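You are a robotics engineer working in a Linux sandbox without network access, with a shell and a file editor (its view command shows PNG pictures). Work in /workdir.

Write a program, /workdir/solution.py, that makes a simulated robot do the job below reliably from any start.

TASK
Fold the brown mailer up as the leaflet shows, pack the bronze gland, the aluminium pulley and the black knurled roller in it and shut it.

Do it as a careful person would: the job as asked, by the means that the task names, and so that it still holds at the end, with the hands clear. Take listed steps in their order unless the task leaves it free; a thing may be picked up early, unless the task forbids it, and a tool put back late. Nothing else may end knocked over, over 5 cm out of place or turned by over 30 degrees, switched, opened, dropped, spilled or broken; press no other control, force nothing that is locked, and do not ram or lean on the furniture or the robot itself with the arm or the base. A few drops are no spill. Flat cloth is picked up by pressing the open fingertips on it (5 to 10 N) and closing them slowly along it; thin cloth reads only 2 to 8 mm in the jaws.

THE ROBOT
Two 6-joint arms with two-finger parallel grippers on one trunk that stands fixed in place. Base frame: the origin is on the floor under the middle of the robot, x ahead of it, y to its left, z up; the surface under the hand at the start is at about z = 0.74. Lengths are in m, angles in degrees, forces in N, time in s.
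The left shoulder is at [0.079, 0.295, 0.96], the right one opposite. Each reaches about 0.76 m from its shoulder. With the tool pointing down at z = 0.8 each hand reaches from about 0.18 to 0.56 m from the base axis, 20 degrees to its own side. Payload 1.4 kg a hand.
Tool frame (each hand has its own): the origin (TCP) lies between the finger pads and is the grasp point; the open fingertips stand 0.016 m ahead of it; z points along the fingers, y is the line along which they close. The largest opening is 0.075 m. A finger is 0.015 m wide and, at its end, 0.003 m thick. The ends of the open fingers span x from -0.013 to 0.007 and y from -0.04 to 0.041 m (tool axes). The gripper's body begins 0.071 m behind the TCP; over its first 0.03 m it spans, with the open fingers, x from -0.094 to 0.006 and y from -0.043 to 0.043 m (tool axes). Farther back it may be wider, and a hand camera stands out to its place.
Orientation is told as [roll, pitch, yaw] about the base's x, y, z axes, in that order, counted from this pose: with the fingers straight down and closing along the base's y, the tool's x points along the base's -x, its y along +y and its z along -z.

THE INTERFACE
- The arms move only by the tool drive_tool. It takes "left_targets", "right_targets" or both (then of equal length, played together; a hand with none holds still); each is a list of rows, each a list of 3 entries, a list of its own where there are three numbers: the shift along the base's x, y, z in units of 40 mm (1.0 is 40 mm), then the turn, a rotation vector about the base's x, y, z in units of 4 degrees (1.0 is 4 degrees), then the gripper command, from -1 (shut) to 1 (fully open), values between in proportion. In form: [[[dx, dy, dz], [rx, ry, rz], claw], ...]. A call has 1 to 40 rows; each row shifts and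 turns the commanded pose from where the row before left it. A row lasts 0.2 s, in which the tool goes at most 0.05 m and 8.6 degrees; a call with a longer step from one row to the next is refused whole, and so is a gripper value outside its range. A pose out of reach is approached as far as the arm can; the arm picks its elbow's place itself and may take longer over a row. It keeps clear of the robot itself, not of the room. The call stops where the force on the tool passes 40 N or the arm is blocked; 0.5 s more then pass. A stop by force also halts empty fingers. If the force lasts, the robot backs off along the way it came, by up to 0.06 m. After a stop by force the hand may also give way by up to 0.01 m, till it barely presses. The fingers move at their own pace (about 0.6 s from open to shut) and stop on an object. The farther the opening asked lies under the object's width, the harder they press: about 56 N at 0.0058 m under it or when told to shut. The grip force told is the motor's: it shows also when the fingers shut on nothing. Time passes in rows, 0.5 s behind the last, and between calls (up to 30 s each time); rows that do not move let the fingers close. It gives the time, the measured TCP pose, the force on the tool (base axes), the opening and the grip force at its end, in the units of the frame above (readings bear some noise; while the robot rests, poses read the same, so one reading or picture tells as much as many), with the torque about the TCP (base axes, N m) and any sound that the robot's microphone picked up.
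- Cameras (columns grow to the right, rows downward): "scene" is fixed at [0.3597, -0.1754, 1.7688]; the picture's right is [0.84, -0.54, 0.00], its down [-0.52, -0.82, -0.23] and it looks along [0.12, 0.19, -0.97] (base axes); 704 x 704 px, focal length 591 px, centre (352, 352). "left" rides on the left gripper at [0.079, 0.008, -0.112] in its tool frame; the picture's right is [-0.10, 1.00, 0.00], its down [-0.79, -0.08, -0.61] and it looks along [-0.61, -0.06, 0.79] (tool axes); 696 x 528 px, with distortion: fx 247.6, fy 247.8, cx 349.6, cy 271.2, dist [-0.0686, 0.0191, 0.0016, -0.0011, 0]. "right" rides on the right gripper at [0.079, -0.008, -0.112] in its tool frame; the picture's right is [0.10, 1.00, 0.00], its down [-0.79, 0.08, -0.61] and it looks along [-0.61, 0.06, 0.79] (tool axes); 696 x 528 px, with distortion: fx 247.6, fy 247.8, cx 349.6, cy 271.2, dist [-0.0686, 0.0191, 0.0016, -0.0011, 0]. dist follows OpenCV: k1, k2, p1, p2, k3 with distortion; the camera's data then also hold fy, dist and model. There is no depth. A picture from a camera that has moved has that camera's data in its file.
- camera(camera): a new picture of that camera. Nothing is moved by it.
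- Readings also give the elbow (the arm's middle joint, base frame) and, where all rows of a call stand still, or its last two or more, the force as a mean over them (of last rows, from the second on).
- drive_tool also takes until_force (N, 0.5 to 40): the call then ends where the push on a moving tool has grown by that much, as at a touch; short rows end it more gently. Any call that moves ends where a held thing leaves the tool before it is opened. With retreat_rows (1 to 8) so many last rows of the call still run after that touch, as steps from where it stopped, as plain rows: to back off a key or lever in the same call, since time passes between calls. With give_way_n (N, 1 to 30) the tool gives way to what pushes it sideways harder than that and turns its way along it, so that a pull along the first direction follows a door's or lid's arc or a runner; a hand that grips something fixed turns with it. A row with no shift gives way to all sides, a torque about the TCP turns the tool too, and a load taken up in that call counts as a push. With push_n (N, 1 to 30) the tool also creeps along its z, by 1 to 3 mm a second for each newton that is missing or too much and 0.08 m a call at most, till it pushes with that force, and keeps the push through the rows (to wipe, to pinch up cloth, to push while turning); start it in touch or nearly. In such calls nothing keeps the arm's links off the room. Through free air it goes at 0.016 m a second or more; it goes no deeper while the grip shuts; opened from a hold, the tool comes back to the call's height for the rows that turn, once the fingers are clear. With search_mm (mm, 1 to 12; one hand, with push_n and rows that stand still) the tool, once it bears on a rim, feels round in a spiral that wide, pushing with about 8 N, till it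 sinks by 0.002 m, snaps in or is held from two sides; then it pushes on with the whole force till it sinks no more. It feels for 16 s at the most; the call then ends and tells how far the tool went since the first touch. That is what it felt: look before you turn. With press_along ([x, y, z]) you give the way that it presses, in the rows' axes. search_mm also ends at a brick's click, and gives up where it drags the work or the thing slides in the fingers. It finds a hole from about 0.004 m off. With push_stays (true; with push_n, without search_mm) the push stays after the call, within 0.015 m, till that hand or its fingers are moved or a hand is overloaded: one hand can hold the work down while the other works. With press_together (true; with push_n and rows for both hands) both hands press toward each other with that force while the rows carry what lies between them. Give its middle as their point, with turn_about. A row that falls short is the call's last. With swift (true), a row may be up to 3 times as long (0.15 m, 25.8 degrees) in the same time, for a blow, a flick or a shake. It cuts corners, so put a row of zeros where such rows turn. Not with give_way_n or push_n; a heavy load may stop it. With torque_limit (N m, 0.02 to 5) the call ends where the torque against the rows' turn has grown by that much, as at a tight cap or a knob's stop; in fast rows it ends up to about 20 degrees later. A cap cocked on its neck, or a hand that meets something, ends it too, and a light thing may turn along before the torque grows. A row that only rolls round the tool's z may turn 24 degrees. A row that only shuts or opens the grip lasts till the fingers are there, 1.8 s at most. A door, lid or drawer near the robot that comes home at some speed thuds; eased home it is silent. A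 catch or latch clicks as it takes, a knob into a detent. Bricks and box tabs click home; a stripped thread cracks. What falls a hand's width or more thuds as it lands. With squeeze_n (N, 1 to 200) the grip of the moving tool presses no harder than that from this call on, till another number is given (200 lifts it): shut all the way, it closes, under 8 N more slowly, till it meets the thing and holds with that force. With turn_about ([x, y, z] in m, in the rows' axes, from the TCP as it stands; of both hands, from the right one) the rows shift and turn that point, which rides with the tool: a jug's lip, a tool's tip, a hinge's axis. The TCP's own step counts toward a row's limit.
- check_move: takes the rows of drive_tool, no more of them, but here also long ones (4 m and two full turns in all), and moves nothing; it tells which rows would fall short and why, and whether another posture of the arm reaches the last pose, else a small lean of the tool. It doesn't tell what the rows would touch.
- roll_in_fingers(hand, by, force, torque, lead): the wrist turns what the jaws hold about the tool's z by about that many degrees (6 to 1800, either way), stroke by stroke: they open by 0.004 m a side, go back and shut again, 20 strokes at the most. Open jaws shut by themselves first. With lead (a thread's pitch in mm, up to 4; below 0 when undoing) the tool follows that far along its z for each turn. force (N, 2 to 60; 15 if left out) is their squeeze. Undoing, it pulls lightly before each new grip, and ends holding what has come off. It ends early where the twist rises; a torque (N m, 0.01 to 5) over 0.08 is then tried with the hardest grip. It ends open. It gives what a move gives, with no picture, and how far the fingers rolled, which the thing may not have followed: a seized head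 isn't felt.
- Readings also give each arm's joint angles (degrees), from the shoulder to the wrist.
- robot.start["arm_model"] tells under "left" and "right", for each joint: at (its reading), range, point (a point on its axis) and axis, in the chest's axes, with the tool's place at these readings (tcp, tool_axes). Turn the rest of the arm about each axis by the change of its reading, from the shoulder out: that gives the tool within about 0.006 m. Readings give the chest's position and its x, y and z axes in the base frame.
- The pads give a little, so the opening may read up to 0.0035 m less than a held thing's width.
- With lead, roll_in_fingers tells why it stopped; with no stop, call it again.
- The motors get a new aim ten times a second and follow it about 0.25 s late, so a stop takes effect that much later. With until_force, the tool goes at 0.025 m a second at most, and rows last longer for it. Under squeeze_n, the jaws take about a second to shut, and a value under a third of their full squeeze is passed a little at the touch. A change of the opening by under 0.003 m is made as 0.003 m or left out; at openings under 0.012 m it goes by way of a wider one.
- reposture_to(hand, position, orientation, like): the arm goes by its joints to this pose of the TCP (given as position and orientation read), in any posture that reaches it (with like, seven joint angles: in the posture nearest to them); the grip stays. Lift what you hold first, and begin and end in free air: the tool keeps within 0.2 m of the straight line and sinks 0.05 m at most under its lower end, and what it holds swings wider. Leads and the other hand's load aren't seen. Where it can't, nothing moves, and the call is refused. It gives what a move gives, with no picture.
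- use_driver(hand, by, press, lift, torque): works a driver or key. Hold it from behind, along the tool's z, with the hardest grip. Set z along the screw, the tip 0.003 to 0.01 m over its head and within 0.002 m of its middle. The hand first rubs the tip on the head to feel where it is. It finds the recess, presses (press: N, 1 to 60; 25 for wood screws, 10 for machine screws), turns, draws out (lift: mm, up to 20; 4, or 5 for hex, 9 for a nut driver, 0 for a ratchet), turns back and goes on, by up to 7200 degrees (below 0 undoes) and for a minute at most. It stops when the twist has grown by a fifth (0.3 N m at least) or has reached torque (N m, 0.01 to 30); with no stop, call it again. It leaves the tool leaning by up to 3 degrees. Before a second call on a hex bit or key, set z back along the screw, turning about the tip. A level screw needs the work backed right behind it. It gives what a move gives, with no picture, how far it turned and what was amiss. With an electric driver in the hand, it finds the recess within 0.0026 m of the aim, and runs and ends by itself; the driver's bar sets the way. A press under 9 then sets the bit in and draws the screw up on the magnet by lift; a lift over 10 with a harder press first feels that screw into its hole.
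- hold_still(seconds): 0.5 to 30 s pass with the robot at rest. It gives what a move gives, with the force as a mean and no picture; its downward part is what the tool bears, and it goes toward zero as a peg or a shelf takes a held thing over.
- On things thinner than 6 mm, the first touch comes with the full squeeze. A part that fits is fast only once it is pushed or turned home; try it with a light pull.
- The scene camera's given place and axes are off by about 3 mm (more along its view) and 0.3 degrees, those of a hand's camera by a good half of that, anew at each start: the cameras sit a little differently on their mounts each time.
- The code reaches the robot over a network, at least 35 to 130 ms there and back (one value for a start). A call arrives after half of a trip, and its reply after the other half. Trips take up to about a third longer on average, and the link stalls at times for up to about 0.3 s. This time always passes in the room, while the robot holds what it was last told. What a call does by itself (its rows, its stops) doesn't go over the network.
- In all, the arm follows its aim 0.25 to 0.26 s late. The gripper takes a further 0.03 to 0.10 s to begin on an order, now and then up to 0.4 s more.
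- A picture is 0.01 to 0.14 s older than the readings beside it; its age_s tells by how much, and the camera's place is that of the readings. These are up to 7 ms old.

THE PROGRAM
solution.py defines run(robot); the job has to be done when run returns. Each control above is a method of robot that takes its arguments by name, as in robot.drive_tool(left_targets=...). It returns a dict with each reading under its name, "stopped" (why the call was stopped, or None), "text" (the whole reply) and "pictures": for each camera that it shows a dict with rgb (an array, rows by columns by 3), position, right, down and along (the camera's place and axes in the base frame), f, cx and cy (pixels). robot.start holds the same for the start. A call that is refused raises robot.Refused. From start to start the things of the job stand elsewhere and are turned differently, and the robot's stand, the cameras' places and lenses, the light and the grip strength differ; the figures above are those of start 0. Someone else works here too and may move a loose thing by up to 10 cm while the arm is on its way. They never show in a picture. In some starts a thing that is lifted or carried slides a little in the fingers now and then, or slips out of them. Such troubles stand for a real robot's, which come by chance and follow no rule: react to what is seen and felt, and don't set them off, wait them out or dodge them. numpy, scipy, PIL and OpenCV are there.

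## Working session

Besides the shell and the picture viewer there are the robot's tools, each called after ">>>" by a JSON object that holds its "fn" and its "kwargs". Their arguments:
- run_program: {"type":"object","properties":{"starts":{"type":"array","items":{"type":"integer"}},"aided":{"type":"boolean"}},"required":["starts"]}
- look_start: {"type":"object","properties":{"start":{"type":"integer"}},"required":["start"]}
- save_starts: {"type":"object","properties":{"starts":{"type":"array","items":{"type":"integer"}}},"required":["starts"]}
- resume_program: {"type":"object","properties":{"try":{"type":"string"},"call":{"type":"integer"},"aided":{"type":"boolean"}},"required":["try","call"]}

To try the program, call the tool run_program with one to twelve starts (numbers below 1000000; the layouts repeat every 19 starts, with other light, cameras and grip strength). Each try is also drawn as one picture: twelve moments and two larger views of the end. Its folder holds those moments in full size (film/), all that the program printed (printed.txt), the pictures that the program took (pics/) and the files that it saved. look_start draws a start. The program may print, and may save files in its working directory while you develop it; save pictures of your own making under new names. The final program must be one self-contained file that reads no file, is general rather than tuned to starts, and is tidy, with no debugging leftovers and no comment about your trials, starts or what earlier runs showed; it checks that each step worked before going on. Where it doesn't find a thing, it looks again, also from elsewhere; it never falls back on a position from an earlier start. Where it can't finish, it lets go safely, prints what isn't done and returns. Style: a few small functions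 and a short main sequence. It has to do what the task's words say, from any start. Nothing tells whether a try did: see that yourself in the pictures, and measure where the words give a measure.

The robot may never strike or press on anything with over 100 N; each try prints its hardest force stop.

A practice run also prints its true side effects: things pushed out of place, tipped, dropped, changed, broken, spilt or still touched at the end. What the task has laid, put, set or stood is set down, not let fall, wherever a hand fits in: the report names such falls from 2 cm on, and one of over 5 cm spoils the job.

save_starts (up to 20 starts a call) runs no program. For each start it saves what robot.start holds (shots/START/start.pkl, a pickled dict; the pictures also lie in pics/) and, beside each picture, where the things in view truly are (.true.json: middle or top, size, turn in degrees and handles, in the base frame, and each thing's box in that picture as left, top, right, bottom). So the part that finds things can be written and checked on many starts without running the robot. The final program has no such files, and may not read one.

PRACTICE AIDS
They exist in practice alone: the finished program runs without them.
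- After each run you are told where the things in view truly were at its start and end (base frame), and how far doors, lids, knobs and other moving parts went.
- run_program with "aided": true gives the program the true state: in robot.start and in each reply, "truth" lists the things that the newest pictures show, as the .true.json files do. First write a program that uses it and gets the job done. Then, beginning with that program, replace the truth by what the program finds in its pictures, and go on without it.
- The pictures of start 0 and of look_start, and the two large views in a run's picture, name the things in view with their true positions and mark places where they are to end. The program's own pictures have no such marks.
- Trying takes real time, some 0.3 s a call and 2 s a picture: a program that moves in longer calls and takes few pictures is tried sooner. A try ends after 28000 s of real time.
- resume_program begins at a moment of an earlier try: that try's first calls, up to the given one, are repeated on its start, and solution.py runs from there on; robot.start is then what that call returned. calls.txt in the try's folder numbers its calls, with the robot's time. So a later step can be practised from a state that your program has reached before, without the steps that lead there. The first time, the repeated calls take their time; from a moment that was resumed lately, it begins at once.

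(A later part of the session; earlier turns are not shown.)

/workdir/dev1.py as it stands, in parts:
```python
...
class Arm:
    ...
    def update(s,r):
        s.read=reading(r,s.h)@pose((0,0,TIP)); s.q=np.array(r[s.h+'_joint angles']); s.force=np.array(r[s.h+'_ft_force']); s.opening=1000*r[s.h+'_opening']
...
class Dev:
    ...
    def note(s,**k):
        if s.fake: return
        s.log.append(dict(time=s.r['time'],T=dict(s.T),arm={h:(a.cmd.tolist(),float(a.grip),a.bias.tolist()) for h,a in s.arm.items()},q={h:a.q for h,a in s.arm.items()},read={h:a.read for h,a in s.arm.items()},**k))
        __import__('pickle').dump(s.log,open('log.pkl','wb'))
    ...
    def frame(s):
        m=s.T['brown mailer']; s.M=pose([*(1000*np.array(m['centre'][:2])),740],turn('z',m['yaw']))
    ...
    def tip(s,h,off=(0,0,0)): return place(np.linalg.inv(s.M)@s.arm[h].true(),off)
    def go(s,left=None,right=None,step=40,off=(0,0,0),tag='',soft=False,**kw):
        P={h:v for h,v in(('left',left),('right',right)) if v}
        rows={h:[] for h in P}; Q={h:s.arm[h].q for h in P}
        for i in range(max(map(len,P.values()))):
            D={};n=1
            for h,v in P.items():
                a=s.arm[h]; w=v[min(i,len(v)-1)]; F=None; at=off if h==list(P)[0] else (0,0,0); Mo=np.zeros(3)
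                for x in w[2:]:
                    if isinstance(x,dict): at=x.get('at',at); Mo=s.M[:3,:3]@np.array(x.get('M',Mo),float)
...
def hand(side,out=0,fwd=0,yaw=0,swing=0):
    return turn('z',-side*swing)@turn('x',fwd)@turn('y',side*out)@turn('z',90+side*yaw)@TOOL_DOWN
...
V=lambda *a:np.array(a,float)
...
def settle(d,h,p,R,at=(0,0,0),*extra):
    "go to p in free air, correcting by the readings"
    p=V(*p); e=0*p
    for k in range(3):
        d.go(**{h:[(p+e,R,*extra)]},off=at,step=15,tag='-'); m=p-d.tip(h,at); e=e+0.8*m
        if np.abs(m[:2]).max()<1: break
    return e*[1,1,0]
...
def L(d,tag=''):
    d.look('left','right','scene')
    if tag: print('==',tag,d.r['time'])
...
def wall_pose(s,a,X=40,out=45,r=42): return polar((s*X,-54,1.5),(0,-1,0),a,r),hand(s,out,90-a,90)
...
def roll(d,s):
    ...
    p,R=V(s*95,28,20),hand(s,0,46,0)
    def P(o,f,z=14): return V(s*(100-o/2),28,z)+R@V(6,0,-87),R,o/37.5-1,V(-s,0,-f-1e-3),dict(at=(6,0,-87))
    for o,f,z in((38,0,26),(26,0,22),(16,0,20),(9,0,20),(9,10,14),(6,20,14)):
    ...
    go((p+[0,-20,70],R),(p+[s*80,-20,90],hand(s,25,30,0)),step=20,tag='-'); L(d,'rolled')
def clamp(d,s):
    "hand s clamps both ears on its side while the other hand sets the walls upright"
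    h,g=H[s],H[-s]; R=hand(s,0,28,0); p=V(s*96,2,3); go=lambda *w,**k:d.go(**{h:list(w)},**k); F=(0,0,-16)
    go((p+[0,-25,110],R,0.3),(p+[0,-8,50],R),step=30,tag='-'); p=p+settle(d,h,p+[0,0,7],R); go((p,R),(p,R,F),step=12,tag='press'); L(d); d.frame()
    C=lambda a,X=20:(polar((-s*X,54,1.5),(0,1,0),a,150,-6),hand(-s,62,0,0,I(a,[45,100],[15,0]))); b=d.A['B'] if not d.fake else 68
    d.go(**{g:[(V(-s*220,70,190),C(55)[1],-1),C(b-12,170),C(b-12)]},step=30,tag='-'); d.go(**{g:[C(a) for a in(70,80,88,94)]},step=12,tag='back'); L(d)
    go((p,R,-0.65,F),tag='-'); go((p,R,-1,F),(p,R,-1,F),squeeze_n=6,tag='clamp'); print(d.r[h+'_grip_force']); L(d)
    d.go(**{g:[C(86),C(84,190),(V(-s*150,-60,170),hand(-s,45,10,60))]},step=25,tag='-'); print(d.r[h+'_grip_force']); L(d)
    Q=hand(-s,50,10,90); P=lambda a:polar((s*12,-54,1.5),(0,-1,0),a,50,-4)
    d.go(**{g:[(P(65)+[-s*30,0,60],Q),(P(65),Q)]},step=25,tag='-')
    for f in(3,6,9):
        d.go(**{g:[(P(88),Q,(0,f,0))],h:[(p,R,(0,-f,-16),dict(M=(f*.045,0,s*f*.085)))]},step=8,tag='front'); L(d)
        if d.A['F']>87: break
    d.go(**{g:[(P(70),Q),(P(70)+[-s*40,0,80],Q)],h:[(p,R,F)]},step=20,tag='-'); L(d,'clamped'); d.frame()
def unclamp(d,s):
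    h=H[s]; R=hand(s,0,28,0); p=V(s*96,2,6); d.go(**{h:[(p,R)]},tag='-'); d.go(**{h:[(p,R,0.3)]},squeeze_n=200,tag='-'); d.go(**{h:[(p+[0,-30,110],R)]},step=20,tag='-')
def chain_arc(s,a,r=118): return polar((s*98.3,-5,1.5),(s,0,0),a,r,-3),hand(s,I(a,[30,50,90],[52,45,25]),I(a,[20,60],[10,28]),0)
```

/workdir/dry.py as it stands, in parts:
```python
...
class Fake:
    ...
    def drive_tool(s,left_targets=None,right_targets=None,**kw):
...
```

```bash
cd /workdir; cat geo.py; cat e.py; cat state.py | head -c 1500; cat cal.py; cat mk.sh
```

```text
import cv2
import numpy as np
from scipy import ndimage
from scipy.spatial.transform import Rotation

# Lengths are in mm and angles in degrees. Mailer frame: origin on the table under the middle of
# its floor, X along its length, Y toward the lid, Z up.
TABLE_Z = 740.0
CARD = 3.0
TOOL_DOWN = np.diag([-1.0, 1.0, -1.0])
TIP = 16.0


def turn(axis, degrees):
    axis = np.eye(3)["xyz".index(axis)] if isinstance(axis, str) else np.asarray(axis, float)
    return Rotation.from_rotvec(axis * degrees, degrees=True).as_matrix()


def pose(position=(0, 0, 0), axes=np.eye(3)):
    matrix = np.eye(4)
    matrix[:3, :3], matrix[:3, 3] = axes, position
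    return matrix


def place(matrix, points):
    return np.asarray(points, float) @ matrix[:3, :3].T + matrix[:3, 3]


def about(point, axes):
    return pose(np.asarray(point, float) - axes @ np.asarray(point, float), axes)


def mirrored(half):
    return half + [(-x, y) for x, y in half[::-1]]


def die_cut():
    """Panels by name: (parent, point on the crease, axis of the crease, outline when flat)."""
    panels = {
        "floor": (None, None, None, mirrored([(98.3, -54), (98.3, 54)])),
        "front": ("floor", (0, -54), (-1, 0), mirrored([(95, -120), (95, -54)])),
        "back": ("floor", (0, 54), (1, 0), mirrored([(95, 54), (95, 120)])),
        "lid": ("back", (0, 120), (1, 0), mirrored([(87, 120), (87, 224.5)])),
        "flap": ("lid", (0, 224.5), (1, 0), mirrored([(82.5, 224.5), (82.5, 264), (80, 274), (73, 281), (63, 284)])),
    }
    ear = [(95, 57), (141, 57), (145, 61), (145, 102), (121, 116), (95, 118)]
    sides = {
        "outer": ("floor", [(98.3, -55), (164.3, -55), (164.3, 55), (98.3, 55)]),
        "top": ("outer", [(164.3, -51), (171, -51), (171, 51), (164.3, 51)]),
        "inner": ("top", [(171, -51), (235.5, -48.3), (235.5, 48.3), (171, 51)]),
        "back ear": ("back", ear),
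        "front ear": ("front", [(x, -y) for x, y in ear[::-1]]),
        "wing": ("lid", [(87, 122), (99, 124), (110, 129), (122, 138), (133, 151), (144, 167), (144, 198), (87, 218)]),
    }
    for side, sign in (("left", -1), ("right", 1)):
        for name, (parent, outline) in sides.items():
            parent = f"{side} {parent}" if parent in sides else parent
            corners = [(sign * x, y) for x, y in outline][::sign]
            panels[f"{side} {name}"] = (parent, (sign * outline[0][0], 0), (0, -sign), corners)
    return panels


PANELS = die_cut()


def panel_poses(folds):
    """Where each panel's flat coordinates lie in the mailer frame, for the given crease angles."""
    poses = {}
    for name, (parent, point, axis, _) in PANELS.items():
        if parent is None:
            poses[name] = pose((0, 0, CARD / 2))
        else:
            poses[name] = poses[parent] @ about((*point, 0), turn((*axis, 0), folds.get(name, 0.0)))
    return poses


class View:
    """A picture with its lens and the camera's pose in the base frame."""

    def __init__(self, picture):
        self.rgb = picture["rgb"]
        self.focal = np.array([picture["f"], picture.get("fy", picture["f"])])
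        self.centre = np.array([picture["cx"], picture["cy"]]) - 0.5
        self.dist = np.array(picture.get("dist", np.zeros(5)), float)
        axes = Rotation.from_matrix(np.array([picture[k] for k in ("right", "down", "along")]).T).as_matrix()
        self.pose = pose(1000 * np.array(picture["position"]), axes)

    def pixels(self, points):
        """Pixels of points given in the camera's own frame."""
        depth = np.maximum(points[..., 2], 1.0)
        x, y = (np.clip(points[..., i] / depth, -2, 2) for i in (0, 1))
        k1, k2, p1, p2, _ = self.dist
        r = x * x + y * y
        gain = 1 + k1 * r + k2 * r * r
        bent = x * gain + 2 * p1 * x * y + p2 * (r + 2 * x * x), y * gain + p1 * (r + 2 * y * y) + 2 * p2 * x * y
        return np.stack(bent, -1) * self.focal + self.centre

    def project(self, points):
        return self.pixels(place(np.linalg.inv(self.pose), points))


def joint_axes(model, angles):
    """Points on the axes of an arm's joints, their directions, and the tool's pose (base frame)."""
    chain, points, axes = pose((0, 0, 960)), [], []
    for point, axis, at, angle in zip(model["point"], model["axis"], model["at"], angles):
        point = 1000 * np.array(point)
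        points.append(place(chain, point))
        axes.append(chain[:3, :3] @ axis)
        chain = chain @ about(point, turn(axis, angle - at))
    return np.array(points), np.array(axes), chain @ pose(1000 * np.array(model["tcp"]), np.array(model["tool_axes"]).T)
def run(robot):
    d=Dev(robot,10); s=1; h='right'; C=lambda *a:chain_arc(1,*a)
    if d.fake: d.T['brown mailer'].update(centre=[.377,.033,.741],yaw=-94); d.frame(); d.go(left=[(V(-130,-60,130),hand(-1,45,0,90))],right=[(V(280,0,110),C(30)[1])])
    L(d); d.frame(); clamp(d,-1)
    d.go(right=[(V(280,0,150),C(30)[1]),C(10,160)]+[C(a) for a in(15,45,60,75,90)],step=18,tag='up'); L(d,'up')
    roll(d,1); unclamp(d,-1); L(d)
STATE={'arm': {'left': ([[-0.03734969193860629, 0.9961759942946979, -0.07898347234111994, 331.2434440313533], [0.7319020188253664, -0.026544458509749257, -0.6808926689000093, 174.66132626860002], [-0.6803855049539521, -0.08323929428697392, -0.7281117939816399, 865.5677631977399], [0.0, 0.0, 0.0, 1.0]], -0.3, [-0.15489240483951, -0.44296632699656013, 0.8645132795730044]), 'right': ([[-0.9397167952392541, -0.2534629735968096, 0.229540553629916, 358.57410102980384], [0.011204167096603221, 0.6480794922355613, 0.7614902746479226, -250.19878828932542], [-0.3417701148212592, 0.7181570112163217, -0.6061713419949042, 841.3377679860997], [0.0, 0.0, 0.0, 1.0]], -1.0, [1.1110180593186625, -2.990526956732284, -2.1463410112908097])}, 'T': {'brown mailer': {'name': 'brown mailer', 'centre': [0.381, 0.034, 0.741], 'yaw': -94.0, 'tilt': 0}, 'bronze gland': {'name': 'bronze gland', 'centre': [0.351, 0.442, 0.748], 'yaw': -15.0, 'tilt': 0}, 'brown mailer inside': {'name': 'brown mailer inside', 'yaw': -94.0}, 'aluminium pulley': {'name': 'aluminium pulley', 'centre': [0.453, 0.438, 0.748], 'yaw': -122.0, 'tilt':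 0}, 'black knurled roller': {'name': 'black knurled roller', 'centre': [0.386, -0.437, 0.748], 'yaw': 72.0, 'tilt': 0}, 'brown mailer right outer wall': {'name': 'brown mailer right outer wall', 'centre': [0.373, -0.092, 0.759], 'now': 32.4}, 'brown mailer left front ear': {'name': 'brown mailer left front ear', 'centre': [0.353, 0.138, 0.775], 'now': 72.4}, 'brown mailer right wall topCAL={(16, 'left'): [0.84, -0.6, 1.8, -0.66, 3.43, 1.06, 6.22, -4.0, 3.1, -0.86, -0.4, 0.09, 0.03, -0.05, 0.01], (16, 'right'): [0.02, -0.63, 1.28, -1.37, -0.12, 1.59, 0.38, -2.88, 2.06, 0.97, -1.33, -3.09, 0.08, 0.28, 0.1], (10, 'left'): [-0.48, -0.1, 0.9, -1.15, -1.08, -3.91, 0.45, -2.22, 2.86, -2.06, 1.2, 1.02, 0.19, -0.07, -0.03], (10, 'right'): [-0.33, -1.01, 2.1, 1.61, -0.75, 3.89, 17.03, -3.8, 0.36, 1.23, -2.06, 1.17, 0.23, 0.27, 0.16], (11, 'left'): [0.6, -0.33, 1.7, 1.53, 1.38, 0.21, 15.57, -0.89, 2.72, -0.44, -0.49, -1.28, 0.18, -0.0, 0.03], (11, 'right'): [-0.14, -0.41, 0.8, 2.52, 0.42, 1.32, 14.59, 2.23, -1.99, -1.87, 0.11, 1.56, 0.01, 0.08, 0.0]}
ARM={'left': {'at': [15.37, 12.53, 0.0, 97.27, 70.15, 90.02, 15.37], 'range': [[-148.0, 173.0], [-88.0, 118.0], [0.0, 0.0], [2.0, 175.0], [-88.0, 88.0], [2.0, 178.0], [-118.0, 118.0]], 'point': [[0.06, 0.3, -0.0409], [0.0793, 0.2947, 0.0], [0.0793, 0.2947, 0.0], [0.1345, 0.2795, 0.2577], [0.3764, 0.213, 0.2312], [0.4145, 0.2026, 0.1572], [0.3765, 0.213, 0.1219]], 'axis': [[0.0, 0.0, -1.0], [0.265, 0.9643, 0.0], [0.0, 0.0, 0.0], [0.265, 0.9643, 0.0], [0.265, 0.9643, 0.0], [0.9643, -0.265, 0.0009], [-0.001, -0.0001, 1.0]], 'slides': [False, False, False, False, False, False, False], 'tcp': [0.3326, 0.2131, -0.0091], 'tool_axes': [[-1.0, -0.0001, -0.001], [-0.0001, 1.0, 0.0001], [0.001, 0.0001, -1.0]]}, 'right': {'at': [46.22, 21.23, 0.0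, 81.17, 77.44, 89.7, 45.97], 'range': [[-148.0, 173.0], [-88.0, 118.0], [0.0, 0.0], [2.0, 175.0], [-88.0, 88.0], [2.0, 178.0], [-118.0, 118.0]], 'point': [[0.06, -0.3, -0.0409], [0.0738, -0.2855, 0.0], [0.0738, -0.2855, 0.0], [0.14, -0.2165, 0.2461], [0.3145, -0.0345, 0.2521], [0.342, -0.0058, 0.1782], [0.3146, -0.0341, 0.1428]], 'axis': [[0.0, 0.0, 1.0], [-0.7219, 0.6919, 0.0], [0.0, 0.0, 0.0], [-0.7219, 0.6919, 0.0], [-0.7219, 0.6919, 0.0], [-0.6919, -0.7219, -0.0029], [-0.0017, 0.0057, -1.0]], 'slides': [False, False, False, False, False, False, False], 'tcp': [0.2703, -0.0336, 0.0119], 'tool_axes': [[-1.0, -0.0044, 0.0017], [-0.0044, 1.0, 0.0057], [-0.0017, 0.0057, -1.0]]}}
#!/bin/bash
cd /workdir; cat "$@" | grep -v '^from geo import' > /workdir/solution.py; python3 -m py_compile solution.py
```

```bash
cd /workdir; cat dry.py; cat hand.py; cat mont.py off.py res.py; cat fit0.py; ls runs | tail -8; cat runs/054*/printed.txt | cut -c1-220
```

```text
import sys,pickle,importlib.util,io,contextlib,traceback
from hand import *
from off import truth
from fit0 import reading
class Fake:
    class Refused(Exception): pass
    angle=60
    def __init__(s,n):
        s.start=pickle.load(open(f'/workdir/shots/{n%19}/start.pkl','rb')); s.truth=list(truth(n%19).values()); s.start['truth']=s.truth
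        s.T={h:reading(s.start,h) for h in('left','right')}; s.q={h:np.array(s.start[h+'_joint angles']) for h in s.T}; s.g={h:1 for h in s.T}; s.n=0; s.t=0
    def reply(s):
        r=dict(s.start,stopped=None,text='',time=s.t)
        for h,T in s.T.items():
            r[h+'_position']=list(T[:3,3]/1000); r[h+'_orientation']=list(Rotation.from_matrix(T[:3,:3]@TOOL_DOWN).as_euler('xyz',degrees=True)); r[h+'_joint angles']=list(s.q[h]); r[h+'_opening']=(s.g[h]+1)*.0375; r[h+'_ft_force']=[0,0,9.]
        return r
    def camera(s,camera): return s.reply()
    def hold_still(s,seconds): return s.reply()
    def drive_tool(s,left_targets=None,right_targets=None,**kw):
        rows={h:v for h,v in(('left',left_targets),('right',right_targets)) if v}; s.n+=1; W={}; N=len(list(rows.values())[0]); s.t+=N*.2+.6
        def note(k,v,i,extra=''):
            if k not in W or v<W[k][0]: W[k]=(v,f'{k}={v:.0f}@{i+1}/{N}{extra}')
        for i in range(N):
            for h,v in rows.items():
                d,r,g=v[i]; T=s.T[h]; s.T[h]=pose(T[:3,3]+40*np.array(d),turn(r,4)@T[:3,:3]); s.g[h]=g
                if np.linalg.norm(d)>1.25 or np.linalg.norm(r)>2.15: note('STEP',0,i)
                s.q[h],e=ik(h,s.T[h]@pose((0,0,TIP)),s.q[h]); lim=np.array(ARM[h]['range']); m=np.minimum(s.q[h]-lim[:,0],lim[:,1]-s.q[h])[JOINTS]
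                if e>1: note(h[0]+' UNREACH',-e,i,f' J{m.argmin()+1}')
                elif m.min()<4: note(h[0]+f' J{m.argmin()+1}',m.min(),i)
            if i%3 and i<N-1: continue
            A={}
            for h in s.T:
                A[h]={n:place(s.T[h],v) for n,v in hand_parts((s.g[h]+1)*37.5).items() if n[:2] not in('f1','f3')}; P,Ax,_=joint_axes(ARM[h],s.q[h])
                A[h].update(drum=cyl(P[5],Ax[5],34,-5,47),j4=cyl(P[4],Ax[4],34,-35,35))
                if h in rows:
                    for k,v in A[h].items():
                        v=dense(v); d=min(np.where((v[:,2]>800)&(v[:,2]<890),v[:,0]-178,99).min(),np.where((v[:,2]>890)&(abs(v[:,1])<200),v[:,0]-150,99).min())
                        if d<8: note(h[0]+' keepout',d,i,' '+k)
            for a,v in A['left'].items():
                for b,u in A['right'].items():
                    if np.linalg.norm(v.mean(0)-u.mean(0))<140:
                        d=min(sd(v,dense(u)),sd(u,dense(v)))
                        if d<8: note('hands',d,i,f' {a}-{b}')
        if W:
            ln=[f.lineno-s.base for f in traceback.extract_stack() if f.filename.endswith('solution.py') and f.name!='go']
            print(f'call {s.n} e.py:{ln}',*[v[1] for v in W.values()],sep='  ',file=sys.stderr)
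        return s.reply()
spec=importlib.util.spec_from_file_location('sol','/workdir/solution.py'); m=importlib.util.module_from_spec(spec); spec.loader.exec_module(m)
f=Fake(int(sys.argv[1])); f.base=len(open('solution.py').readlines())-len(open('e.py').readlines())
with contextlib.redirect_stdout(io.StringIO()): m.run(f)
print('dry ok',f.n,'calls',round(f.t),'s')
from geo import *
from cal import ARM
from scipy.spatial import ConvexHull
np.set_printoptions(precision=0,suppress=True,linewidth=200)
JOINTS=[0,1,3,4,5,6]
def down(yaw=0,lean=0,toward=0): return turn('z',toward)@turn('y',-lean)@turn('z',-toward)@turn('z',yaw)@TOOL_DOWN
def rotvec(R): return Rotation.from_matrix(R).as_rotvec(degrees=True)
def box(x0,x1,y0,y1,z0,z1): return np.array([(x,y,z) for x in(x0,x1) for y in(y0,y1) for z in(z0,z1)],float)
def cyl(c,axis,r,h0,h1,n=10):
    axis=np.array(axis,float); axis=axis/np.linalg.norm(axis); u=np.cross(axis,[.3,.5,.8]); u/=np.linalg.norm(u); v=np.cross(axis,u)
    return np.array([np.array(c)+h*axis+r*(np.cos(a)*u+np.sin(a)*v) for h in(h0,h1) for a in np.arange(n)*2*np.pi/n])
FZ=[(16,-6,5,2),(0,-18,6,5),(-20,-42,6,10),(-40,-70,6,20),(-55,-90,6,30),(-71,-92,6,30)]
def hand_parts(opening):
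    "convex parts in the TCP frame"
    g=opening/2; P={}
    for s in(-1,1):
        for i,(a,b) in enumerate(zip(FZ,FZ[1:])):
            P[f'f{i}{"-+"[s>0]}']=np.array([(x,s*(g+y),z) for z,x0,x1,t in(a,b) for x in(x0,x1) for y in(0,t)],float)
    P['body']=box(-94,6,-45,45,-101,-71); P['motor']=cyl((-44,0,0),(0,0,-1),29,101,200)
    c=np.array([79,0,-112.]); al=np.array([-.61,0,.79]); dn=np.array([-.79,0,-.61])
    P['cam']=np.array([c+a*al+b*dn+[0,y,0] for a in(0,-20) for b in(-11,11) for y in(-20,20)])
    P['stick']=box(-20,75,-10,10,-126,-118)
    return P
def ik(h,T,q=None):
    m=ARM[h]; q=np.array(m['at'] if q is None else q,float)
    for i in range(60):
        P,A,F=joint_axes(m,q); F=F@pose((0,0,TIP)); J=np.r_[np.cross(np.radians(A),F[:3,3]-P).T,3*A.T][:,JOINTS]
        e=np.r_[T[:3,3]-F[:3,3],3*rotvec(T[:3,:3]@F[:3,:3].T)]
        if np.abs(e).max()<0.2: break
        dq=np.linalg.solve(J.T@J+1e-2*np.eye(6),J.T@e); q[JOINTS]+=dq*min(1,15/np.abs(dq).max())
        q=np.clip(q,*np.array(m['range']).T)
    return q,np.abs(e).max()
def arm_parts(h,M,p,R,opening=0):
    T=M@pose(p,R); q,e=ik(h,T); P,A,F=joint_axes(ARM[h],q); I=np.linalg.inv(M)
    parts={n:place(pose(p,R)@pose((0,0,-TIP)),v) for n,v in hand_parts(opening).items()}
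    if e<1:
        L=np.linalg.norm(P[4]-P[3])
        for n,v in dict(drum=cyl(P[5],A[5],34,-5,47),j4=cyl(P[4],A[4],34,-35,35),fore=cyl(P[3],P[4]-P[3],30,0,L),upper=cyl(P[1],P[3]-P[1],35,0,264)).items(): parts[n]=place(I,v)
    lim=np.array(ARM[h]['range']); marg=np.minimum(q-lim[:,0],lim[:,1]-q)[JOINTS]
    return parts,q[JOINTS],e,marg.min()
def outline_pts(o,step=5):
    o=np.array(o,float); lo,hi=o.min(0),o.max(0)
    G=[(x,y) for x in np.arange(lo[0],hi[0],step) for y in np.arange(lo[1],hi[1],step) if cv2.pointPolygonTest(np.float32(o),(x,y),False)>0]
    for a,b in zip(o,np.roll(o,-1,0)): G+=list(np.linspace(a,b,int(np.linalg.norm(b-a)/2)+2))
    return np.c_[np.array(G),np.zeros(len(G))]
PTS={n:outline_pts(v[3]) for n,v in PANELS.items()}
def sd(hull,pts): E=ConvexHull(hull).equations; return (pts@E[:,:3].T+E[:,3]).max(1).min()
def dense(v):
    i,j=np.triu_indices(len(v),1); return np.vstack([v]+[v[i]*t+v[j]*(1-t) for t in(.25,.5,.75)])
def F(**k):
    "F=front B=back L=lid Fl=flap; e,o,t,i,w with optional l/r prefix"
    full={'e':['front ear','back ear'],'fe':['front ear'],'be':['back ear'],'o':['outer'],'t':['top'],'i':['inner'],'w':['wing']}; out={}
    for n,a in k.items():
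        if n in('F','B','L','Fl'): out[dict(F='front',B='back',L='lid',Fl='flap')[n]]=a; continue
        sides=['left','right']
        if n not in full: sides=[dict(l='left',r='right')[n[0]]]; n=n[1:]
        for s in sides:
            for w in full[n]: out[f'{s} {w}']=a
    return out
SCENES=[]
def check(tag,folds,left=None,right=None,xc=400,yc=0,near=12,draw=False,yaw=-90):
    M=pose((xc,yc,740),turn('z',yaw)); PP=panel_poses(folds); pts={n:place(PP[n],PTS[n]) for n in PANELS}; out=[]; A={}
    plate=place(np.linalg.inv(M),box(-100,178,-450,450,800,890)); trunk=place(np.linalg.inv(M),box(-100,150,-200,200,890,1200))
    for h,w in(('left',left),('right',right)):
        if w is None: continue
        parts,q,e,marg=arm_parts(h,M,*w); A[h]=parts; s=f'{h[0].upper()}:'+(f' UNREACH {e:.0f} {q}' if e>1 else f' lim{marg:.0f}{q}' if marg<10 else '')
        for n,P in pts.items():
            d,k=min((sd(v,P)-1.5,k) for k,v in parts.items())
            if d<near: s+=f' {"".join(x[0] for x in n.split()) if " " in n else n}/{k}={d:.0f}'
        d,k=min((v[:,2].min(),k) for k,v in parts.items() if k[:2] not in('f0','f1'))
        if d<near: s+=f' table/{k}={d:.0f}'
        d,k=min((min(sd(plate,dense(v)),sd(trunk,dense(v))),k) for k,v in parts.items() if k!='upper')
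        if d<25: s+=f' plate/{k}={d:.0f}'
        out.append(s)
    if len(A)==2:
        d,k=min((min(sd(v,dense(u)),sd(u,dense(v))),a+'-'+b) for a,v in A['left'].items() for b,u in A['right'].items() if np.linalg.norm(v.mean(0)-u.mean(0))<220) if any(np.linalg.norm(v.mean(0)-u.mean(0))<220 for v in A['left'].values() for u in A['right'].values()) else (99,'')
        if d<20: out.append(f'hands {k}={d:.0f}')
    print(tag,' | '.join(out))
    if draw: SCENES.append((tag,PP,A))
def render(w=400):
    rows=[]
    for tag,PP,A in SCENES:
        ims=[]
        for ax,c in[(((1,0,0),(0,0,-1)),(0,0,140)),(((0,1,0),(0,0,-1)),(0,0,140)),(((1,0,0),(0,-1,0)),(0,20,0))]:
            im=np.full((int(w*.75),w,3),255,np.uint8); f=lambda P:np.round(((P-c)@np.array(ax).T*w/520+[w/2,w*.375])*16).astype(np.int32)
            for n,v in PANELS.items(): cv2.polylines(im,[f(place(PP[n],np.c_[np.array(v[3],float),np.zeros(len(v[3]))]))],True,(30,90,160),1,cv2.LINE_AA,4)
            for h,parts in A.items():
                for k,v in parts.items():
                    if k!='upper': cv2.polylines(im,[cv2.convexHull(f(v))],True,(200,60,0) if h=='left' else (0,140,0),1,cv2.LINE_AA,4)
            cv2.putText(im,tag,(3,12),0,.4,(0,0,0)); ims.append(im)
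        rows.append(np.hstack(ims))
    cv2.imwrite('/workdir/v/a.png',np.vstack(rows))
def hand(side,out=0,fwd=0,yaw=0,swing=0):
    "side -1 left/+1 right; yaw 0: default (closing along X), 90: body side inward (closing along Y); out: hand leans outward; fwd: hand leans toward robot; swing: about Z, + = fingers point toward lid"
    return turn('z',-side*swing)@turn('x',fwd)@turn('y',side*out)@turn('z',90+side*yaw)@TOOL_DOWN
def arcp(r,a): return r*np.cos(np.radians(a)),1.5+r*np.sin(np.radians(a))
import sys,glob,os
from PIL import Image,ImageDraw
run=sys.argv[1]
if run=='last': run=sorted(glob.glob('/workdir/runs/*'))[-1]
elif not os.path.isdir(run): run=sorted(glob.glob(f'/workdir/runs/{run}*'))[-1]
pat=sys.argv[2] if len(sys.argv)>2 else ''
sl=eval('slice('+sys.argv[3]+')') if len(sys.argv)>3 else slice(None)
cols=int(sys.argv[4]) if len(sys.argv)>4 else 3
w=int(sys.argv[5]) if len(sys.argv)>5 else 520
F=[f for f in sorted(glob.glob(run+'/pics/*.png'),key=lambda f:(int(os.path.basename(f).split('_')[0]),f)) if any(p in os.path.basename(f) for p in pat.split(',')) and '/000_' not in f][sl]
ims=[Image.open(f) for f in F]; ims=[i.resize((w,int(i.height*w/i.width)),Image.LANCZOS) for i in ims]
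h=max(i.height for i in ims)
W=Image.new('RGB',(cols*w,h*((len(F)+cols-1)//cols)))
for k,(f,i) in enumerate(zip(F,ims)):
    ImageDraw.Draw(i).text((3,3),os.path.basename(f),fill=(255,255,0)); W.paste(i,((k%cols)*w,(k//cols)*h))
W.save('/workdir/v/a.png'); print(run,len(F))
import json,glob,os,pickle,cv2,numpy as np
np.set_printoptions(precision=1,suppress=True,linewidth=200)
def loadpic(f):
    f=f[:-4] if f.endswith('.png') else f
    c={k:(np.array(v) if isinstance(v,list) else v) for k,v in json.load(open(f+'.json')).items()}; c['rgb']=cv2.imread(f+'.png')[...,::-1].copy(); return c
def rundir(r): return sorted(glob.glob('/workdir/runs/*'))[-1] if r=='last' else sorted(glob.glob(f'/workdir/runs/{r}*'))[-1]
def truth(s):
    T={}
    for c in ['scene','left','right']:
        for t in json.load(open(f'/workdir/shots/{s}/pics/000_{c}.true.json'))['things']: T[t['name']]=t
    return T
def truepose(T):
    from geo import PANELS,pose,turn
    A=[[0,0]];B=[T['brown mailer']['centre'][:2]]
    C={'front ear':(118.8,-85.7),'back ear':(118.8,85.7),'outer wall':(131.4,0),'wall top':(167.8,0),'inner wall':(203.5,0),'lid wing':(111.2,172.5)}
    for n,t in T.items():
        w=n.split()[2:]
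        if w and w[0] in('left','right'): x,y=C[' '.join(w[1:])]; A.append([x if w[0]=='right' else -x,y]); B.append(t['centre'][:2])
    A=np.array(A,float);B=1000*np.array(B); a=A-A.mean(0); b=B-B.mean(0)
    yaw=np.degrees(np.arctan2((a[:,0]*b[:,1]-a[:,1]*b[:,0]).sum(),(a*b).sum())); R=turn('z',yaw)
    return pose([*(B.mean(0)-R[:2,:2]@A.mean(0)),740],R)
"res.py RUN CALL|t=TIME : writes state.py for a resume"
import sys,pickle,numpy as np
from off import rundir
d=rundir(sys.argv[1]); C=[(int(l.split()[0]),float(l.split()[1]),l.split()[3]) for l in open(d+'/calls.txt') if l[0].isdigit()]
a=sys.argv[2]; n,t,k=[c for c in C if c[1]<=float(a[2:])+.06][-1] if a.startswith('t=') else C[-1] if a=='end' else [c for c in C if c[0]==int(a)][0]
log=pickle.load(open(d+'/log.pkl','rb')); i=max(i for i,e in enumerate(log) if e['time']<=t+.11); e=log[i]; T=log[min(i+1,len(log)-1)]['T']
open('state.py','w').write('STATE='+repr(dict(arm=e['arm'],T={k:{x:v[x] for x in v if x in('name','centre','yaw','tilt','now')} for k,v in T.items()}))+'\n'); print(d.split('/')[-1],'call',n,t,k,'log',e['time'])
from geo import *
NAMES=list(PANELS)
def cut_edges(spacing=4.0):
    rows=[]
    for index,(name,(parent,point,axis,outline)) in enumerate(PANELS.items()):
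        rings=[outline]+([[(x-2.4,y-11.3),(x-2.4,y+11.3),(x+2.4,y+11.3),(x+2.4,y-11.3)] for x in(-92,92) for y in(-28.4,28.4)] if parent is None else [])
        for k,ring in enumerate(rings):
            ring=np.array(ring,float)
            for a,b in zip(ring,np.roll(ring,-1,0)):
                L=np.linalg.norm(b-a); n=max(1,int(L/spacing)); t=(b-a)/L; out=np.array([t[1],-t[0]])
                for s in (np.arange(n)+.5)/n:
                    p=a+s*(b-a)
                    crease=k==0 and any(cv2.pointPolygonTest(np.float32(o[3]),tuple(p+0.5*out),False)>0 for o in PANELS.values())
                    notch=(abs(p[0])<14 and p[1]<-119) or (abs(p[0])>235 and 16<abs(p[1])<41)
                    if not notch: rows.append((index,*p,*out,crease))
    return np.array(rows)
EDGES=cut_edges()
def hand_mask(v,tool,opening):
    m=np.zeros(v.rgb.shape[:2],np.uint8); g=opening/2
    parts=[[(x,s*(g+y),z) for x,y,z in[(7,-1,17),(7,3,17),(-7,-1,17),(-7,3,17),(8,0,-72),(8,32,-72),(8,32,-55),(-92,0,-55),(-92,32,-55)]] for s in(-1,1)]
    parts.append([(x,y,z) for x in(8,-95) for y in(-62,62) for z in(-68,-95)])
    for p in parts:
        uv=v.project(place(tool,p)); cv2.fillConvexPoly(m,cv2.convexHull(np.round(uv).astype(np.int32)),1)
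    return cv2.dilate(m,np.ones((9,9),np.uint8))>0
def sample(im,uv): return cv2.remap(im,uv[...,0].astype(np.float32),uv[...,1].astype(np.float32),cv2.INTER_LINEAR,borderMode=cv2.BORDER_REPLICATE)
def fit_camera(v,M,tool,opening,draw=None,free=None):
    "returns correction x (shift mm, rotvec deg about the tip) of the camera, flat blank"
    E=EDGES[EDGES[:,5]==0]; P=place(M,np.c_[E[:,1:3],np.full(len(E),CARD)]); N=np.c_[E[:,3:5],0*E[:,0]]@M[:3,:3].T; Tn=np.cross(N,[0,0,1])
    rgb=v.rgb.astype(np.float32); L=np.log(cv2.GaussianBlur(rgb,(0,0),1.0)+12)
    coarse=cv2.GaussianBlur(np.clip((L[...,0]-L[...,1]),-0.05,0.15),(0,0),1.5)
    lin=cv2.GaussianBlur(rgb[...,0],(0,0),0.7)
    hid=hand_mask(v,tool,opening).astype(np.float32) if tool is not None else 0*lin
    c=place(tool,(0,0,TIP)) if tool is not None else M[:3,3]
    def pr(x,Q): return v.pixels(place(np.linalg.inv(pose(x[:3])@about(c,turn(x[3:],1))@v.pose),Q))
    x=np.zeros(6); H,W=lin.shape
    for K in [30,20,12,8,5,4,3,3]:
        uv=pr(x,P); t=pr(x,P+Tn)-uv; n=np.c_[t[:,1],-t[:,0]]; n/=np.linalg.norm(n,axis=1)[:,None]+1e-9
        n*=np.sign(((pr(x,P+N)-uv)*n).sum(1))[:,None]
        s=np.arange(-K,K+.1,.5); Q=uv[:,None]+s[None,:,None]*n[:,None]
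        prof=sample(coarse if K>6 else lin,Q); g=prof[:,:-2]-prof[:,2:]
        if K<=6: g=g/(prof.max(1)[:,None]+10)
        g=g*(sample(hid,Q)[:,1:-1]<0.1)
        j=np.argmax(g*np.exp(-.5*(s[1:-1]/K)**2),1); r=np.arange(len(j)); j=np.clip(j,1,g.shape[1]-2)
        a,b,cc=g[r,j-1],g[r,j],g[r,j+1]; d=s[j+1]+0.25*np.clip((a-cc)/np.minimum(a-2*b+cc,-1e-9),-1,1)
        depth=place(np.linalg.inv(v.pose),P)[:,2]
        ok=(b>(0.012 if K>6 else 0.04))&(uv>4).all(1)&(uv[:,0]<W-4)&(uv[:,1]<H-4)&(depth>30)&(sample(hid,uv[None])[0]<.1)
        tgt=uv+d[:,None]*n
        for it in range(5):
            u0=pr(x,P[ok]); res=((tgt[ok]-u0)*n[ok]).sum(1)
            J=np.stack([((pr(x+0.05*e,P[ok])-u0)*n[ok]).sum(1)/0.05 for e in np.eye(6)],1)
            sc=max(K/6,0.6); w=1/(1+(res/sc)**2)/sc**2/4
            pri=np.diag(1/np.array([6,6,6,3,3,3.])**2)
            x=x+np.linalg.solve(J.T@(w[:,None]*J)+pri,J.T@(w*res)-pri@x)
    if draw is not None:
        im=v.rgb.copy()
        for p,q in zip(pr(x,P[ok]),np.abs(res)<1): cv2.circle(im,tuple(np.round(p*16).astype(int)),16,(0,0,255) if q else (255,0,0),-1,cv2.LINE_AA,4)
        draw.append(im)
    return x,int((np.abs(res)<1).sum()),int(ok.sum()),np.median(np.abs(res))
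def reading(r,h): return pose(1000*np.array(r[h+'_position']),Rotation.from_euler('xyz',r[h+'_orientation'],degrees=True).as_matrix()@TOOL_DOWN)
047_start10
048_start10
049_start10
050_start10
051_start10
052_start10
053_start10
054_start10
  LOOK [0. 0.] -90.0 tilt 0 B=87 lbe=89 lfe=88 lwt=1 rbe=90 rfe=94 riw=57 rlw=-2 row=90 rwt=81
38 0 r [81.8 33.  29.4] F[ 1.5 -0.7  0.9] o38
    {'row': 88.7, 'rwt': 77.9, 'riw': 72.5, 'rfe': 89.2, 'F': 81.7, 'B': 87.0} 1.0
28 0 r [87.2 34.6 27.9] F[ 1.3 -1.5  0.3] o29
    {'row': 89.6, 'rwt': 76.5, 'riw': 85.0, 'rfe': 90.7, 'F': 81.7, 'B': 86.9} 2.9
20 0 r [89.9 35.4 25.9] F[ 0.8 -0.4  2.6] o18
    {'row': 90.0, 'rwt': 69.6, 'riw': 101.3, 'rfe': 89.8, 'F': 81.7, 'B': 86.9} 1.5
20 8 r [88.7 33.1 23.1] F[ 0.6 -0.5 10.8] o18
    {'row': 89.9, 'rwt': 71.7, 'riw': 98.8, 'rfe': 89.5, 'F': 81.8, 'B': 86.9} 1.3
20 15 r [88.1 31.4 21.4] F[ 0.3 -1.7 16.5] o18
    {'row': 89.8, 'rwt': 74.0, 'riw': 93.6, 'rfe': 89.5, 'F': 82.0, 'B': 87.0} 0.5
  STOP stopped in row 2 (right hand): the held thing left the tool; the commanded pose is now the measured one of 2
16 15 r [91.2 36.5 26.5] F[-0.8  0.3  0.1] o16
    {'row': 89.7, 'rwt': 69.5, 'riw': 106.9, 'rfe': 89.5, 'F': 82.0, 'B': 86.7} 0.2
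12.5 15 r [89.6 31.8 20.9] F[ 3.4 -2.4 21.1] o12
    {'row': 90.0, 'rwt': 69.3, 'riw': 107.0, 'rfe': 89.6, 'F': 82.0, 'B': 86.9} 8.5
9.2 15 r [91.2 32.7 21. ] F[ 3.1 -2.3 22.1] o10
    {'row': 90.2, 'rwt': 69.0, 'riw': 109.1, 'rfe': 89.8, 'F': 82.0, 'B': 86.9} 14.1
9.2 25 r [93.6 26.6 14. ] F[ 1.7 -1.7 26.9] o10
    {'row': 89.9, 'rwt': 69.4, 'riw': 109.0, 'rfe': 89.5, 'F': 82.0, 'B': 86.9} 13.0
6 25 r [93.6 26.8 14.5] F[ 1.1 -1.1 26.1] o9
    {'row': 90.1, 'rwt': 71.0, 'riw': 109.1, 'rfe': 89.6, 'F': 82.0, 'B': 86.9} 34.4
6 25 r [94.  26.6 13.5] F[ 1.6 -0.1 27.4] o9
    {'row': 90.0, 'rwt': 71.3, 'riw': 108.9, 'rfe': 89.6, 'F': 82.0, 'B': 86.9} 34.1
  LOOK [-1.  2.] -90.0 tilt 0 B=87 lbe=88 lfe=88 lwt=1 rbe=90 rfe=90 riw=109 rlw=-1 row=90 rwt=71
open r [91.5 26.3 12.8] F[ 2.4 -2.7 26.8] o13
    {'row': 89.8, 'rwt': 69.6, 'riw': 109.1, 'rfe': 89.5, 'F': 82.0, 'B': 86.9} 0.9
open r [78.  33.5 23.1] F[ 3.2 -1.9 11.2] o40
    {'row': 90.4, 'rwt': 68.7, 'riw': 109.9, 'rfe': 90.0, 'F': 82.0, 'B': 86.9} 1.6
```

View /workdir/start0/pics/000_scene.png

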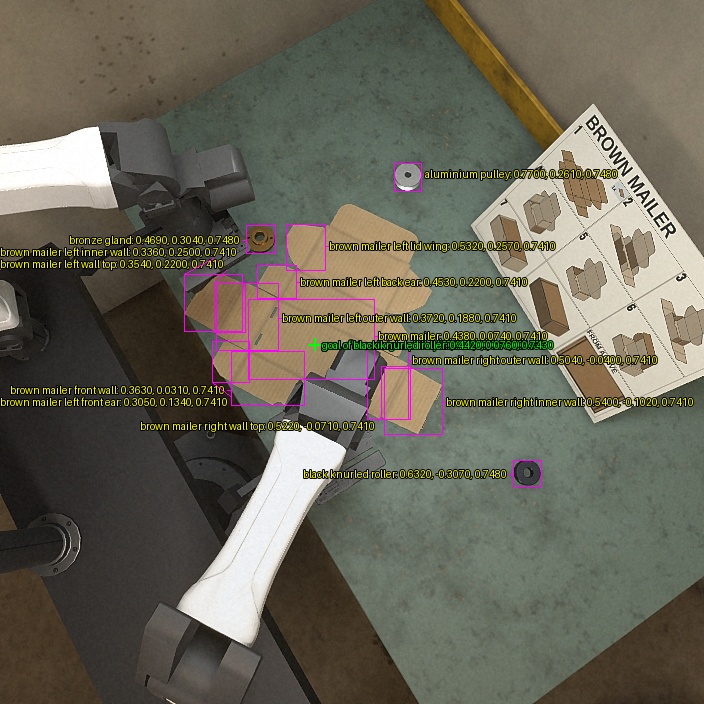

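```bash
cd /workdir; python3 - <<'E'
s=open('dev1.py').read()
a=s.index("    d.go(**{g:[C(86),C(84,190),(V(-s*150,-60,170)")
b=s.index("def unclamp")
s=s[:a]+'''    P=lambda a,r=16:wall_pose(-s,a,X=38,r=r); f=d.A['F'] if not d.fake else 82; gg=lambda *w,**k:d.go(**{g:list(w)},**k)
    gg(C(86),C(84,190),(V(-s*170,-50,170),hand(-s,45,10,60)),(*P(f,100),-0.1),P(f,70),step=25,tag='-'); L(d)
    q,Q=P(f); e=settle(d,g,q,Q); gg((q+e,Q,-1),squeeze_n=20,tag='grip'); L(d)
    for a in(90,94,98):
        gg((P(a)[0]+e,P(a)[1],(0,0,-6)),step=8,tag='front'); L(d)
        if d.A['F']>88: break
    go((p,R,-1,F),(p,R,-1,F),squeeze_n=20,tag='clamp'); print(d.r[h+'_grip_force'])
    gg((P(90)[0]+e,P(90)[1]),tag='-'); gg((P(90)[0]+e,P(90)[1],-0.3),squeeze_n=200,tag='-',soft=True); gg(P(90,90),(P(90,90)[0]+[-s*90,0,40],P(90)[1]),step=25,tag='-'); L(d,'clamped'); d.frame()
'''+s[b:]
open('dev1.py','w').write(s)
E
./mk.sh geo.py fit0.py cal.py dev1.py state.py e.py; python3 dry.py 10
```

```text
dry ok 35 calls 66 s
```

>>> {"fn": "resume_program", "kwargs": {"try": "052_start10", "call": 253, "aided": true}}

```text
start 10: the program ran to its end; ended at 339 s after 18 calls; force stops 0; side effects: parts mailer left front ear is still touched; parts mailer left back ear is still touched; parts mailer flap is still touched; picture: runs/055_start10/film.png
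truly, at the start (base frame, m): brown mailer middle [0.371, 0.037, 0.741], turned -101.0 degrees; bronze gland middle [0.336, 0.265, 0.748], turned -47.0 degrees; brown mailer inside top [0.375, 0.036, 0.743], turned -101.0 degrees; aluminium pulley middle [0.535, 0.243, 0.748], turned -148.0 degrees; black knurled roller middle [0.556, -0.235, 0.748], turned 101.0 degrees; brown mailer right outer wall middle [0.346, -0.092, 0.741], turned to -0.0 degrees (shut 90.0, open 0.0); brown mailer left front ear middle [0.31, 0.17, 0.741], turned to -0.0 degrees (shut 90.0, open 0.0); brown mailer right wall top middle [0.339, -0.128, 0.741], turned to 0.0 degrees (shut 90.0, open 0.0); brown mailer left outer wall middle [0.397, 0.166, 0.741], turned to -0.0 degrees (shut 90.0, open 0.0); brown mailer left wall top middle [0.404, 0.201, 0.741], turned to 0.0 degrees (shut 90.0, open 0.0); brown mailer right front ear middle [0.265, -0.064, 0.741], turned to -0.0 degrees (shut 90.0, open 0.0); brown mailer right inner wall middle [0.333, -0.163, 0.741], turned to 0.0 degrees (shut 90.0, open 0.0); brown mailer left inner wall middle [0.41, 0.236, 0.741], turned to 0.0 degrees (shut 90.0, open 0.0); brown mailer right back ear middle [0.433, -0.096, 0.741], turned to 0.0 degrees (shut 90.0, open 0.0); brown mailer left back ear middle [0.478, 0.137, 0.741], turned to 0.0 degrees (shut 90.0, open 0.0); brown mailer front wall middle [0.286, 0.053, 0.741], turned to 0.0 degrees (shut 90.0, open 0.0)
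truly, at the end (base frame, m): brown mailer middle [0.373, 0.03, 0.741], turned -98.0 degrees; bronze gland middle [0.351, 0.442, 0.748], turned -15.0 degrees; brown mailer inside top [0.377, 0.029, 0.743], turned -98.0 degrees; aluminium pulley middle [0.453, 0.438, 0.748], turned -122.0 degrees; black knurled roller middle [0.386, -0.437, 0.748], turned 72.0 degrees; brown mailer left front ear middle [0.353, 0.133, 0.776], turned to 78.8 degrees (shut 90.0, open 0.0); brown mailer left outer wall middle [0.392, 0.16, 0.742], turned to 0.0 degrees (shut 90.0, open 0.0); brown mailer left back ear middle [0.42, 0.124, 0.774], turned to 77.4 degrees (shut 90.0, open 0.0); brown mailer lid middle [0.431, 0.021, 0.86], turned to 2.5 degrees (shut 90.0, open 0.0); brown mailer tuck flap middle [0.432, 0.021, 0.942], turned to -0.5 degrees (shut 90.0, open 0.0); brown mailer left wall top middle [0.397, 0.196, 0.742], turned to 0.9 degrees (shut 90.0, open 0.0); brown mailer right lid wing middle [0.414, -0.089, 0.86], turned to 1.5 degrees (shut 90.0, open 0.0); brown mailer left inner wall middle [0.402, 0.231, 0.742], turned to 0.1 degrees (shut 90.0, open 0.0); brown mailer front wall middle [0.315, 0.038, 0.774], turned to 82.8 degrees (shut 90.0, open 0.0); brown mailer back wall middle [0.428, 0.022, 0.775], turned to 86.6 degrees (shut 90.0, open 0.0); brown mailer left lid wing middle [0.447, 0.131, 0.86], turned to 0.5 degrees (shut 90.0, open 0.0)
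truly, parts that move: brown mailer right outer wall turns from 90 (shut) to 0 (open) degrees: -0 at the start, -0 to 80.2 on the way, 31.8 at the end; brown mailer left front ear turns from 90 (shut) to 0 (open) degrees: -0 at the start, -0 to 140.8 on the way, 78.8 at the end; brown mailer right wall top turns from 90 (shut) to 0 (open) degrees: 0 at the start, 0 to 7.3 on the way, 1.2 at the end; brown mailer left outer wall turns from 90 (shut) to 0 (open) degrees: -0 at the start, -0 to 2.7 on the way, 0 at the end; brown mailer left wall top turns from 90 (shut) to 0 (open) degrees: 0 at the start, 0 to 1.1 on the way, 0.9 at the end; brown mailer right front ear turns from 90 (shut) to 0 (open) degrees: -0 at the start, -0 to 143.9 on the way, 74 at the end; brown mailer right inner wall turns from 90 (shut) to 0 (open) degrees: 0 at the start, 0 to 6.5 on the way, 1.3 at the end; brown mailer left inner wall turns from 90 (shut) to 0 (open) degrees: 0 at the start, 0 to 0.1 on the way, 0.1 at the end
  LOOK [0. 0.] -93.0 tilt 0 F=84 lbe=72 lfe=72 llw=1 lwt=1 rbe=75 rfe=74 riw=1 row=32 rwt=1
press l [-96.3  -1.4   4.2] F[ 0.3 -2.3 20.2] o49
  LOOK [0. 0.] -93.0 tilt 0 B=64 F=84 lbe=72 lfe=72 llw=1 lwt=1 riw=1 row=32 rwt=1
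  GAP right [-1.3  5.5 -3.9] [ 1.1 -3.  -2.1]
back r [ 19.8  61.1 149.1] F[-0.9  3.5  0.2] o0
  LOOK [0. 0.] -93.0 tilt 0 B=88 F=84 lbe=72 lfe=72 lwt=1 Lid=6 rbe=74 rlw=2
  STOP stopped in row 1 (left hand): the held thing left the tool; the commanded pose is now the measured one of 1
  LOOK [ 5. -8.] -98.0 tilt 0 B=87 F=83 lbe=77 lfe=79 Lid=2 rlw=2
```

```bash
cd /workdir; python3 - <<'E'
s=open('dev1.py').read()
s=s.replace("    def go(s,left=None","""    def jaws(s,h,mm,n=1,**kw):
        a=s.arm[h]; a.grip=mm/37.5-1; s.r=s.robot.drive_tool(**{h+'_targets':[[[0,0,0],[0,0,0],float(a.grip)]]*n},**kw)
        for b in s.arm.values(): b.update(s.r)
        s.note(); print(f"  jaws {h[0]} {a.opening:.1f} {s.r[h+'_grip_force']}",s.r['stopped'] or '',*[l for l in s.r['text'].split('\\n') if 'click' in l or 'sound' in l])
    def go(s,left=None""")
s=s.replace("go((p,R,-0.65,F),tag='-'); go((p,R,-1,F),(p,R,-1,F),squeeze_n=6,tag='clamp'); print(d.r[h+'_grip_force']); L(d)","d.jaws(h,13); d.jaws(h,0,2,squeeze_n=6); L(d)")
s=s.replace("gg((q+e,Q,-1),squeeze_n=20,tag='grip'); L(d)","d.jaws(g,0,squeeze_n=20); L(d)")
s=s.replace("go((p,R,-1,F),(p,R,-1,F),squeeze_n=20,tag='clamp'); print(d.r[h+'_grip_force'])","d.jaws(h,0,2,squeeze_n=20)")
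s=s.replace("gg((P(90)[0]+e,P(90)[1],-0.3),squeeze_n=200,tag='-',soft=True);","d.jaws(g,26,squeeze_n=200);")
a=s.index("    def P(o,f,z=14)"); b=s.index("def clamp")
s=s[:a]+'''    def P(o,f,z=14): return V(s*(100-o/2),28,z)+R@V(6,0,-87),R,V(-s,0,-f-1e-3),dict(at=(6,0,-87))
    for o,f,z in((38,0,26),(26,0,22),(16,0,20),(9,0,20),(9,10,14),(6,20,14)):
        d.jaws(h,o); go(P(o,f,z),step=8,tag=f'{o} {f}',soft=True); L(d)
        if d.r['stopped']: d.go(**{g:[(V(-s*96,2,3),hand(-s,0,28,0),(0,0,-16))]},tag='-',step=15)
        if 'click' in d.r['text']: break
    go((p,R),tag='-'); d.jaws(h,50,squeeze_n=200); L(d)
    go((p+[0,-20,70],R),(p+[s*80,-20,90],hand(s,25,30,0)),step=20,tag='-'); L(d,'rolled')
'''+s[b:]
s=s.replace("d.go(**{h:[(p,R,0.3)]},squeeze_n=200,tag='-'); d.go(**{h:[(p+[0,-30,110],R)]}","d.jaws(h,49,squeeze_n=200); d.go(**{h:[(p+[0,-30,110],R)]}")
open('dev1.py','w').write(s)
E
./mk.sh geo.py fit0.py cal.py dev1.py state.py e.py; python3 dry.py 10
```

```text
dry ok 41 calls 70 s
```

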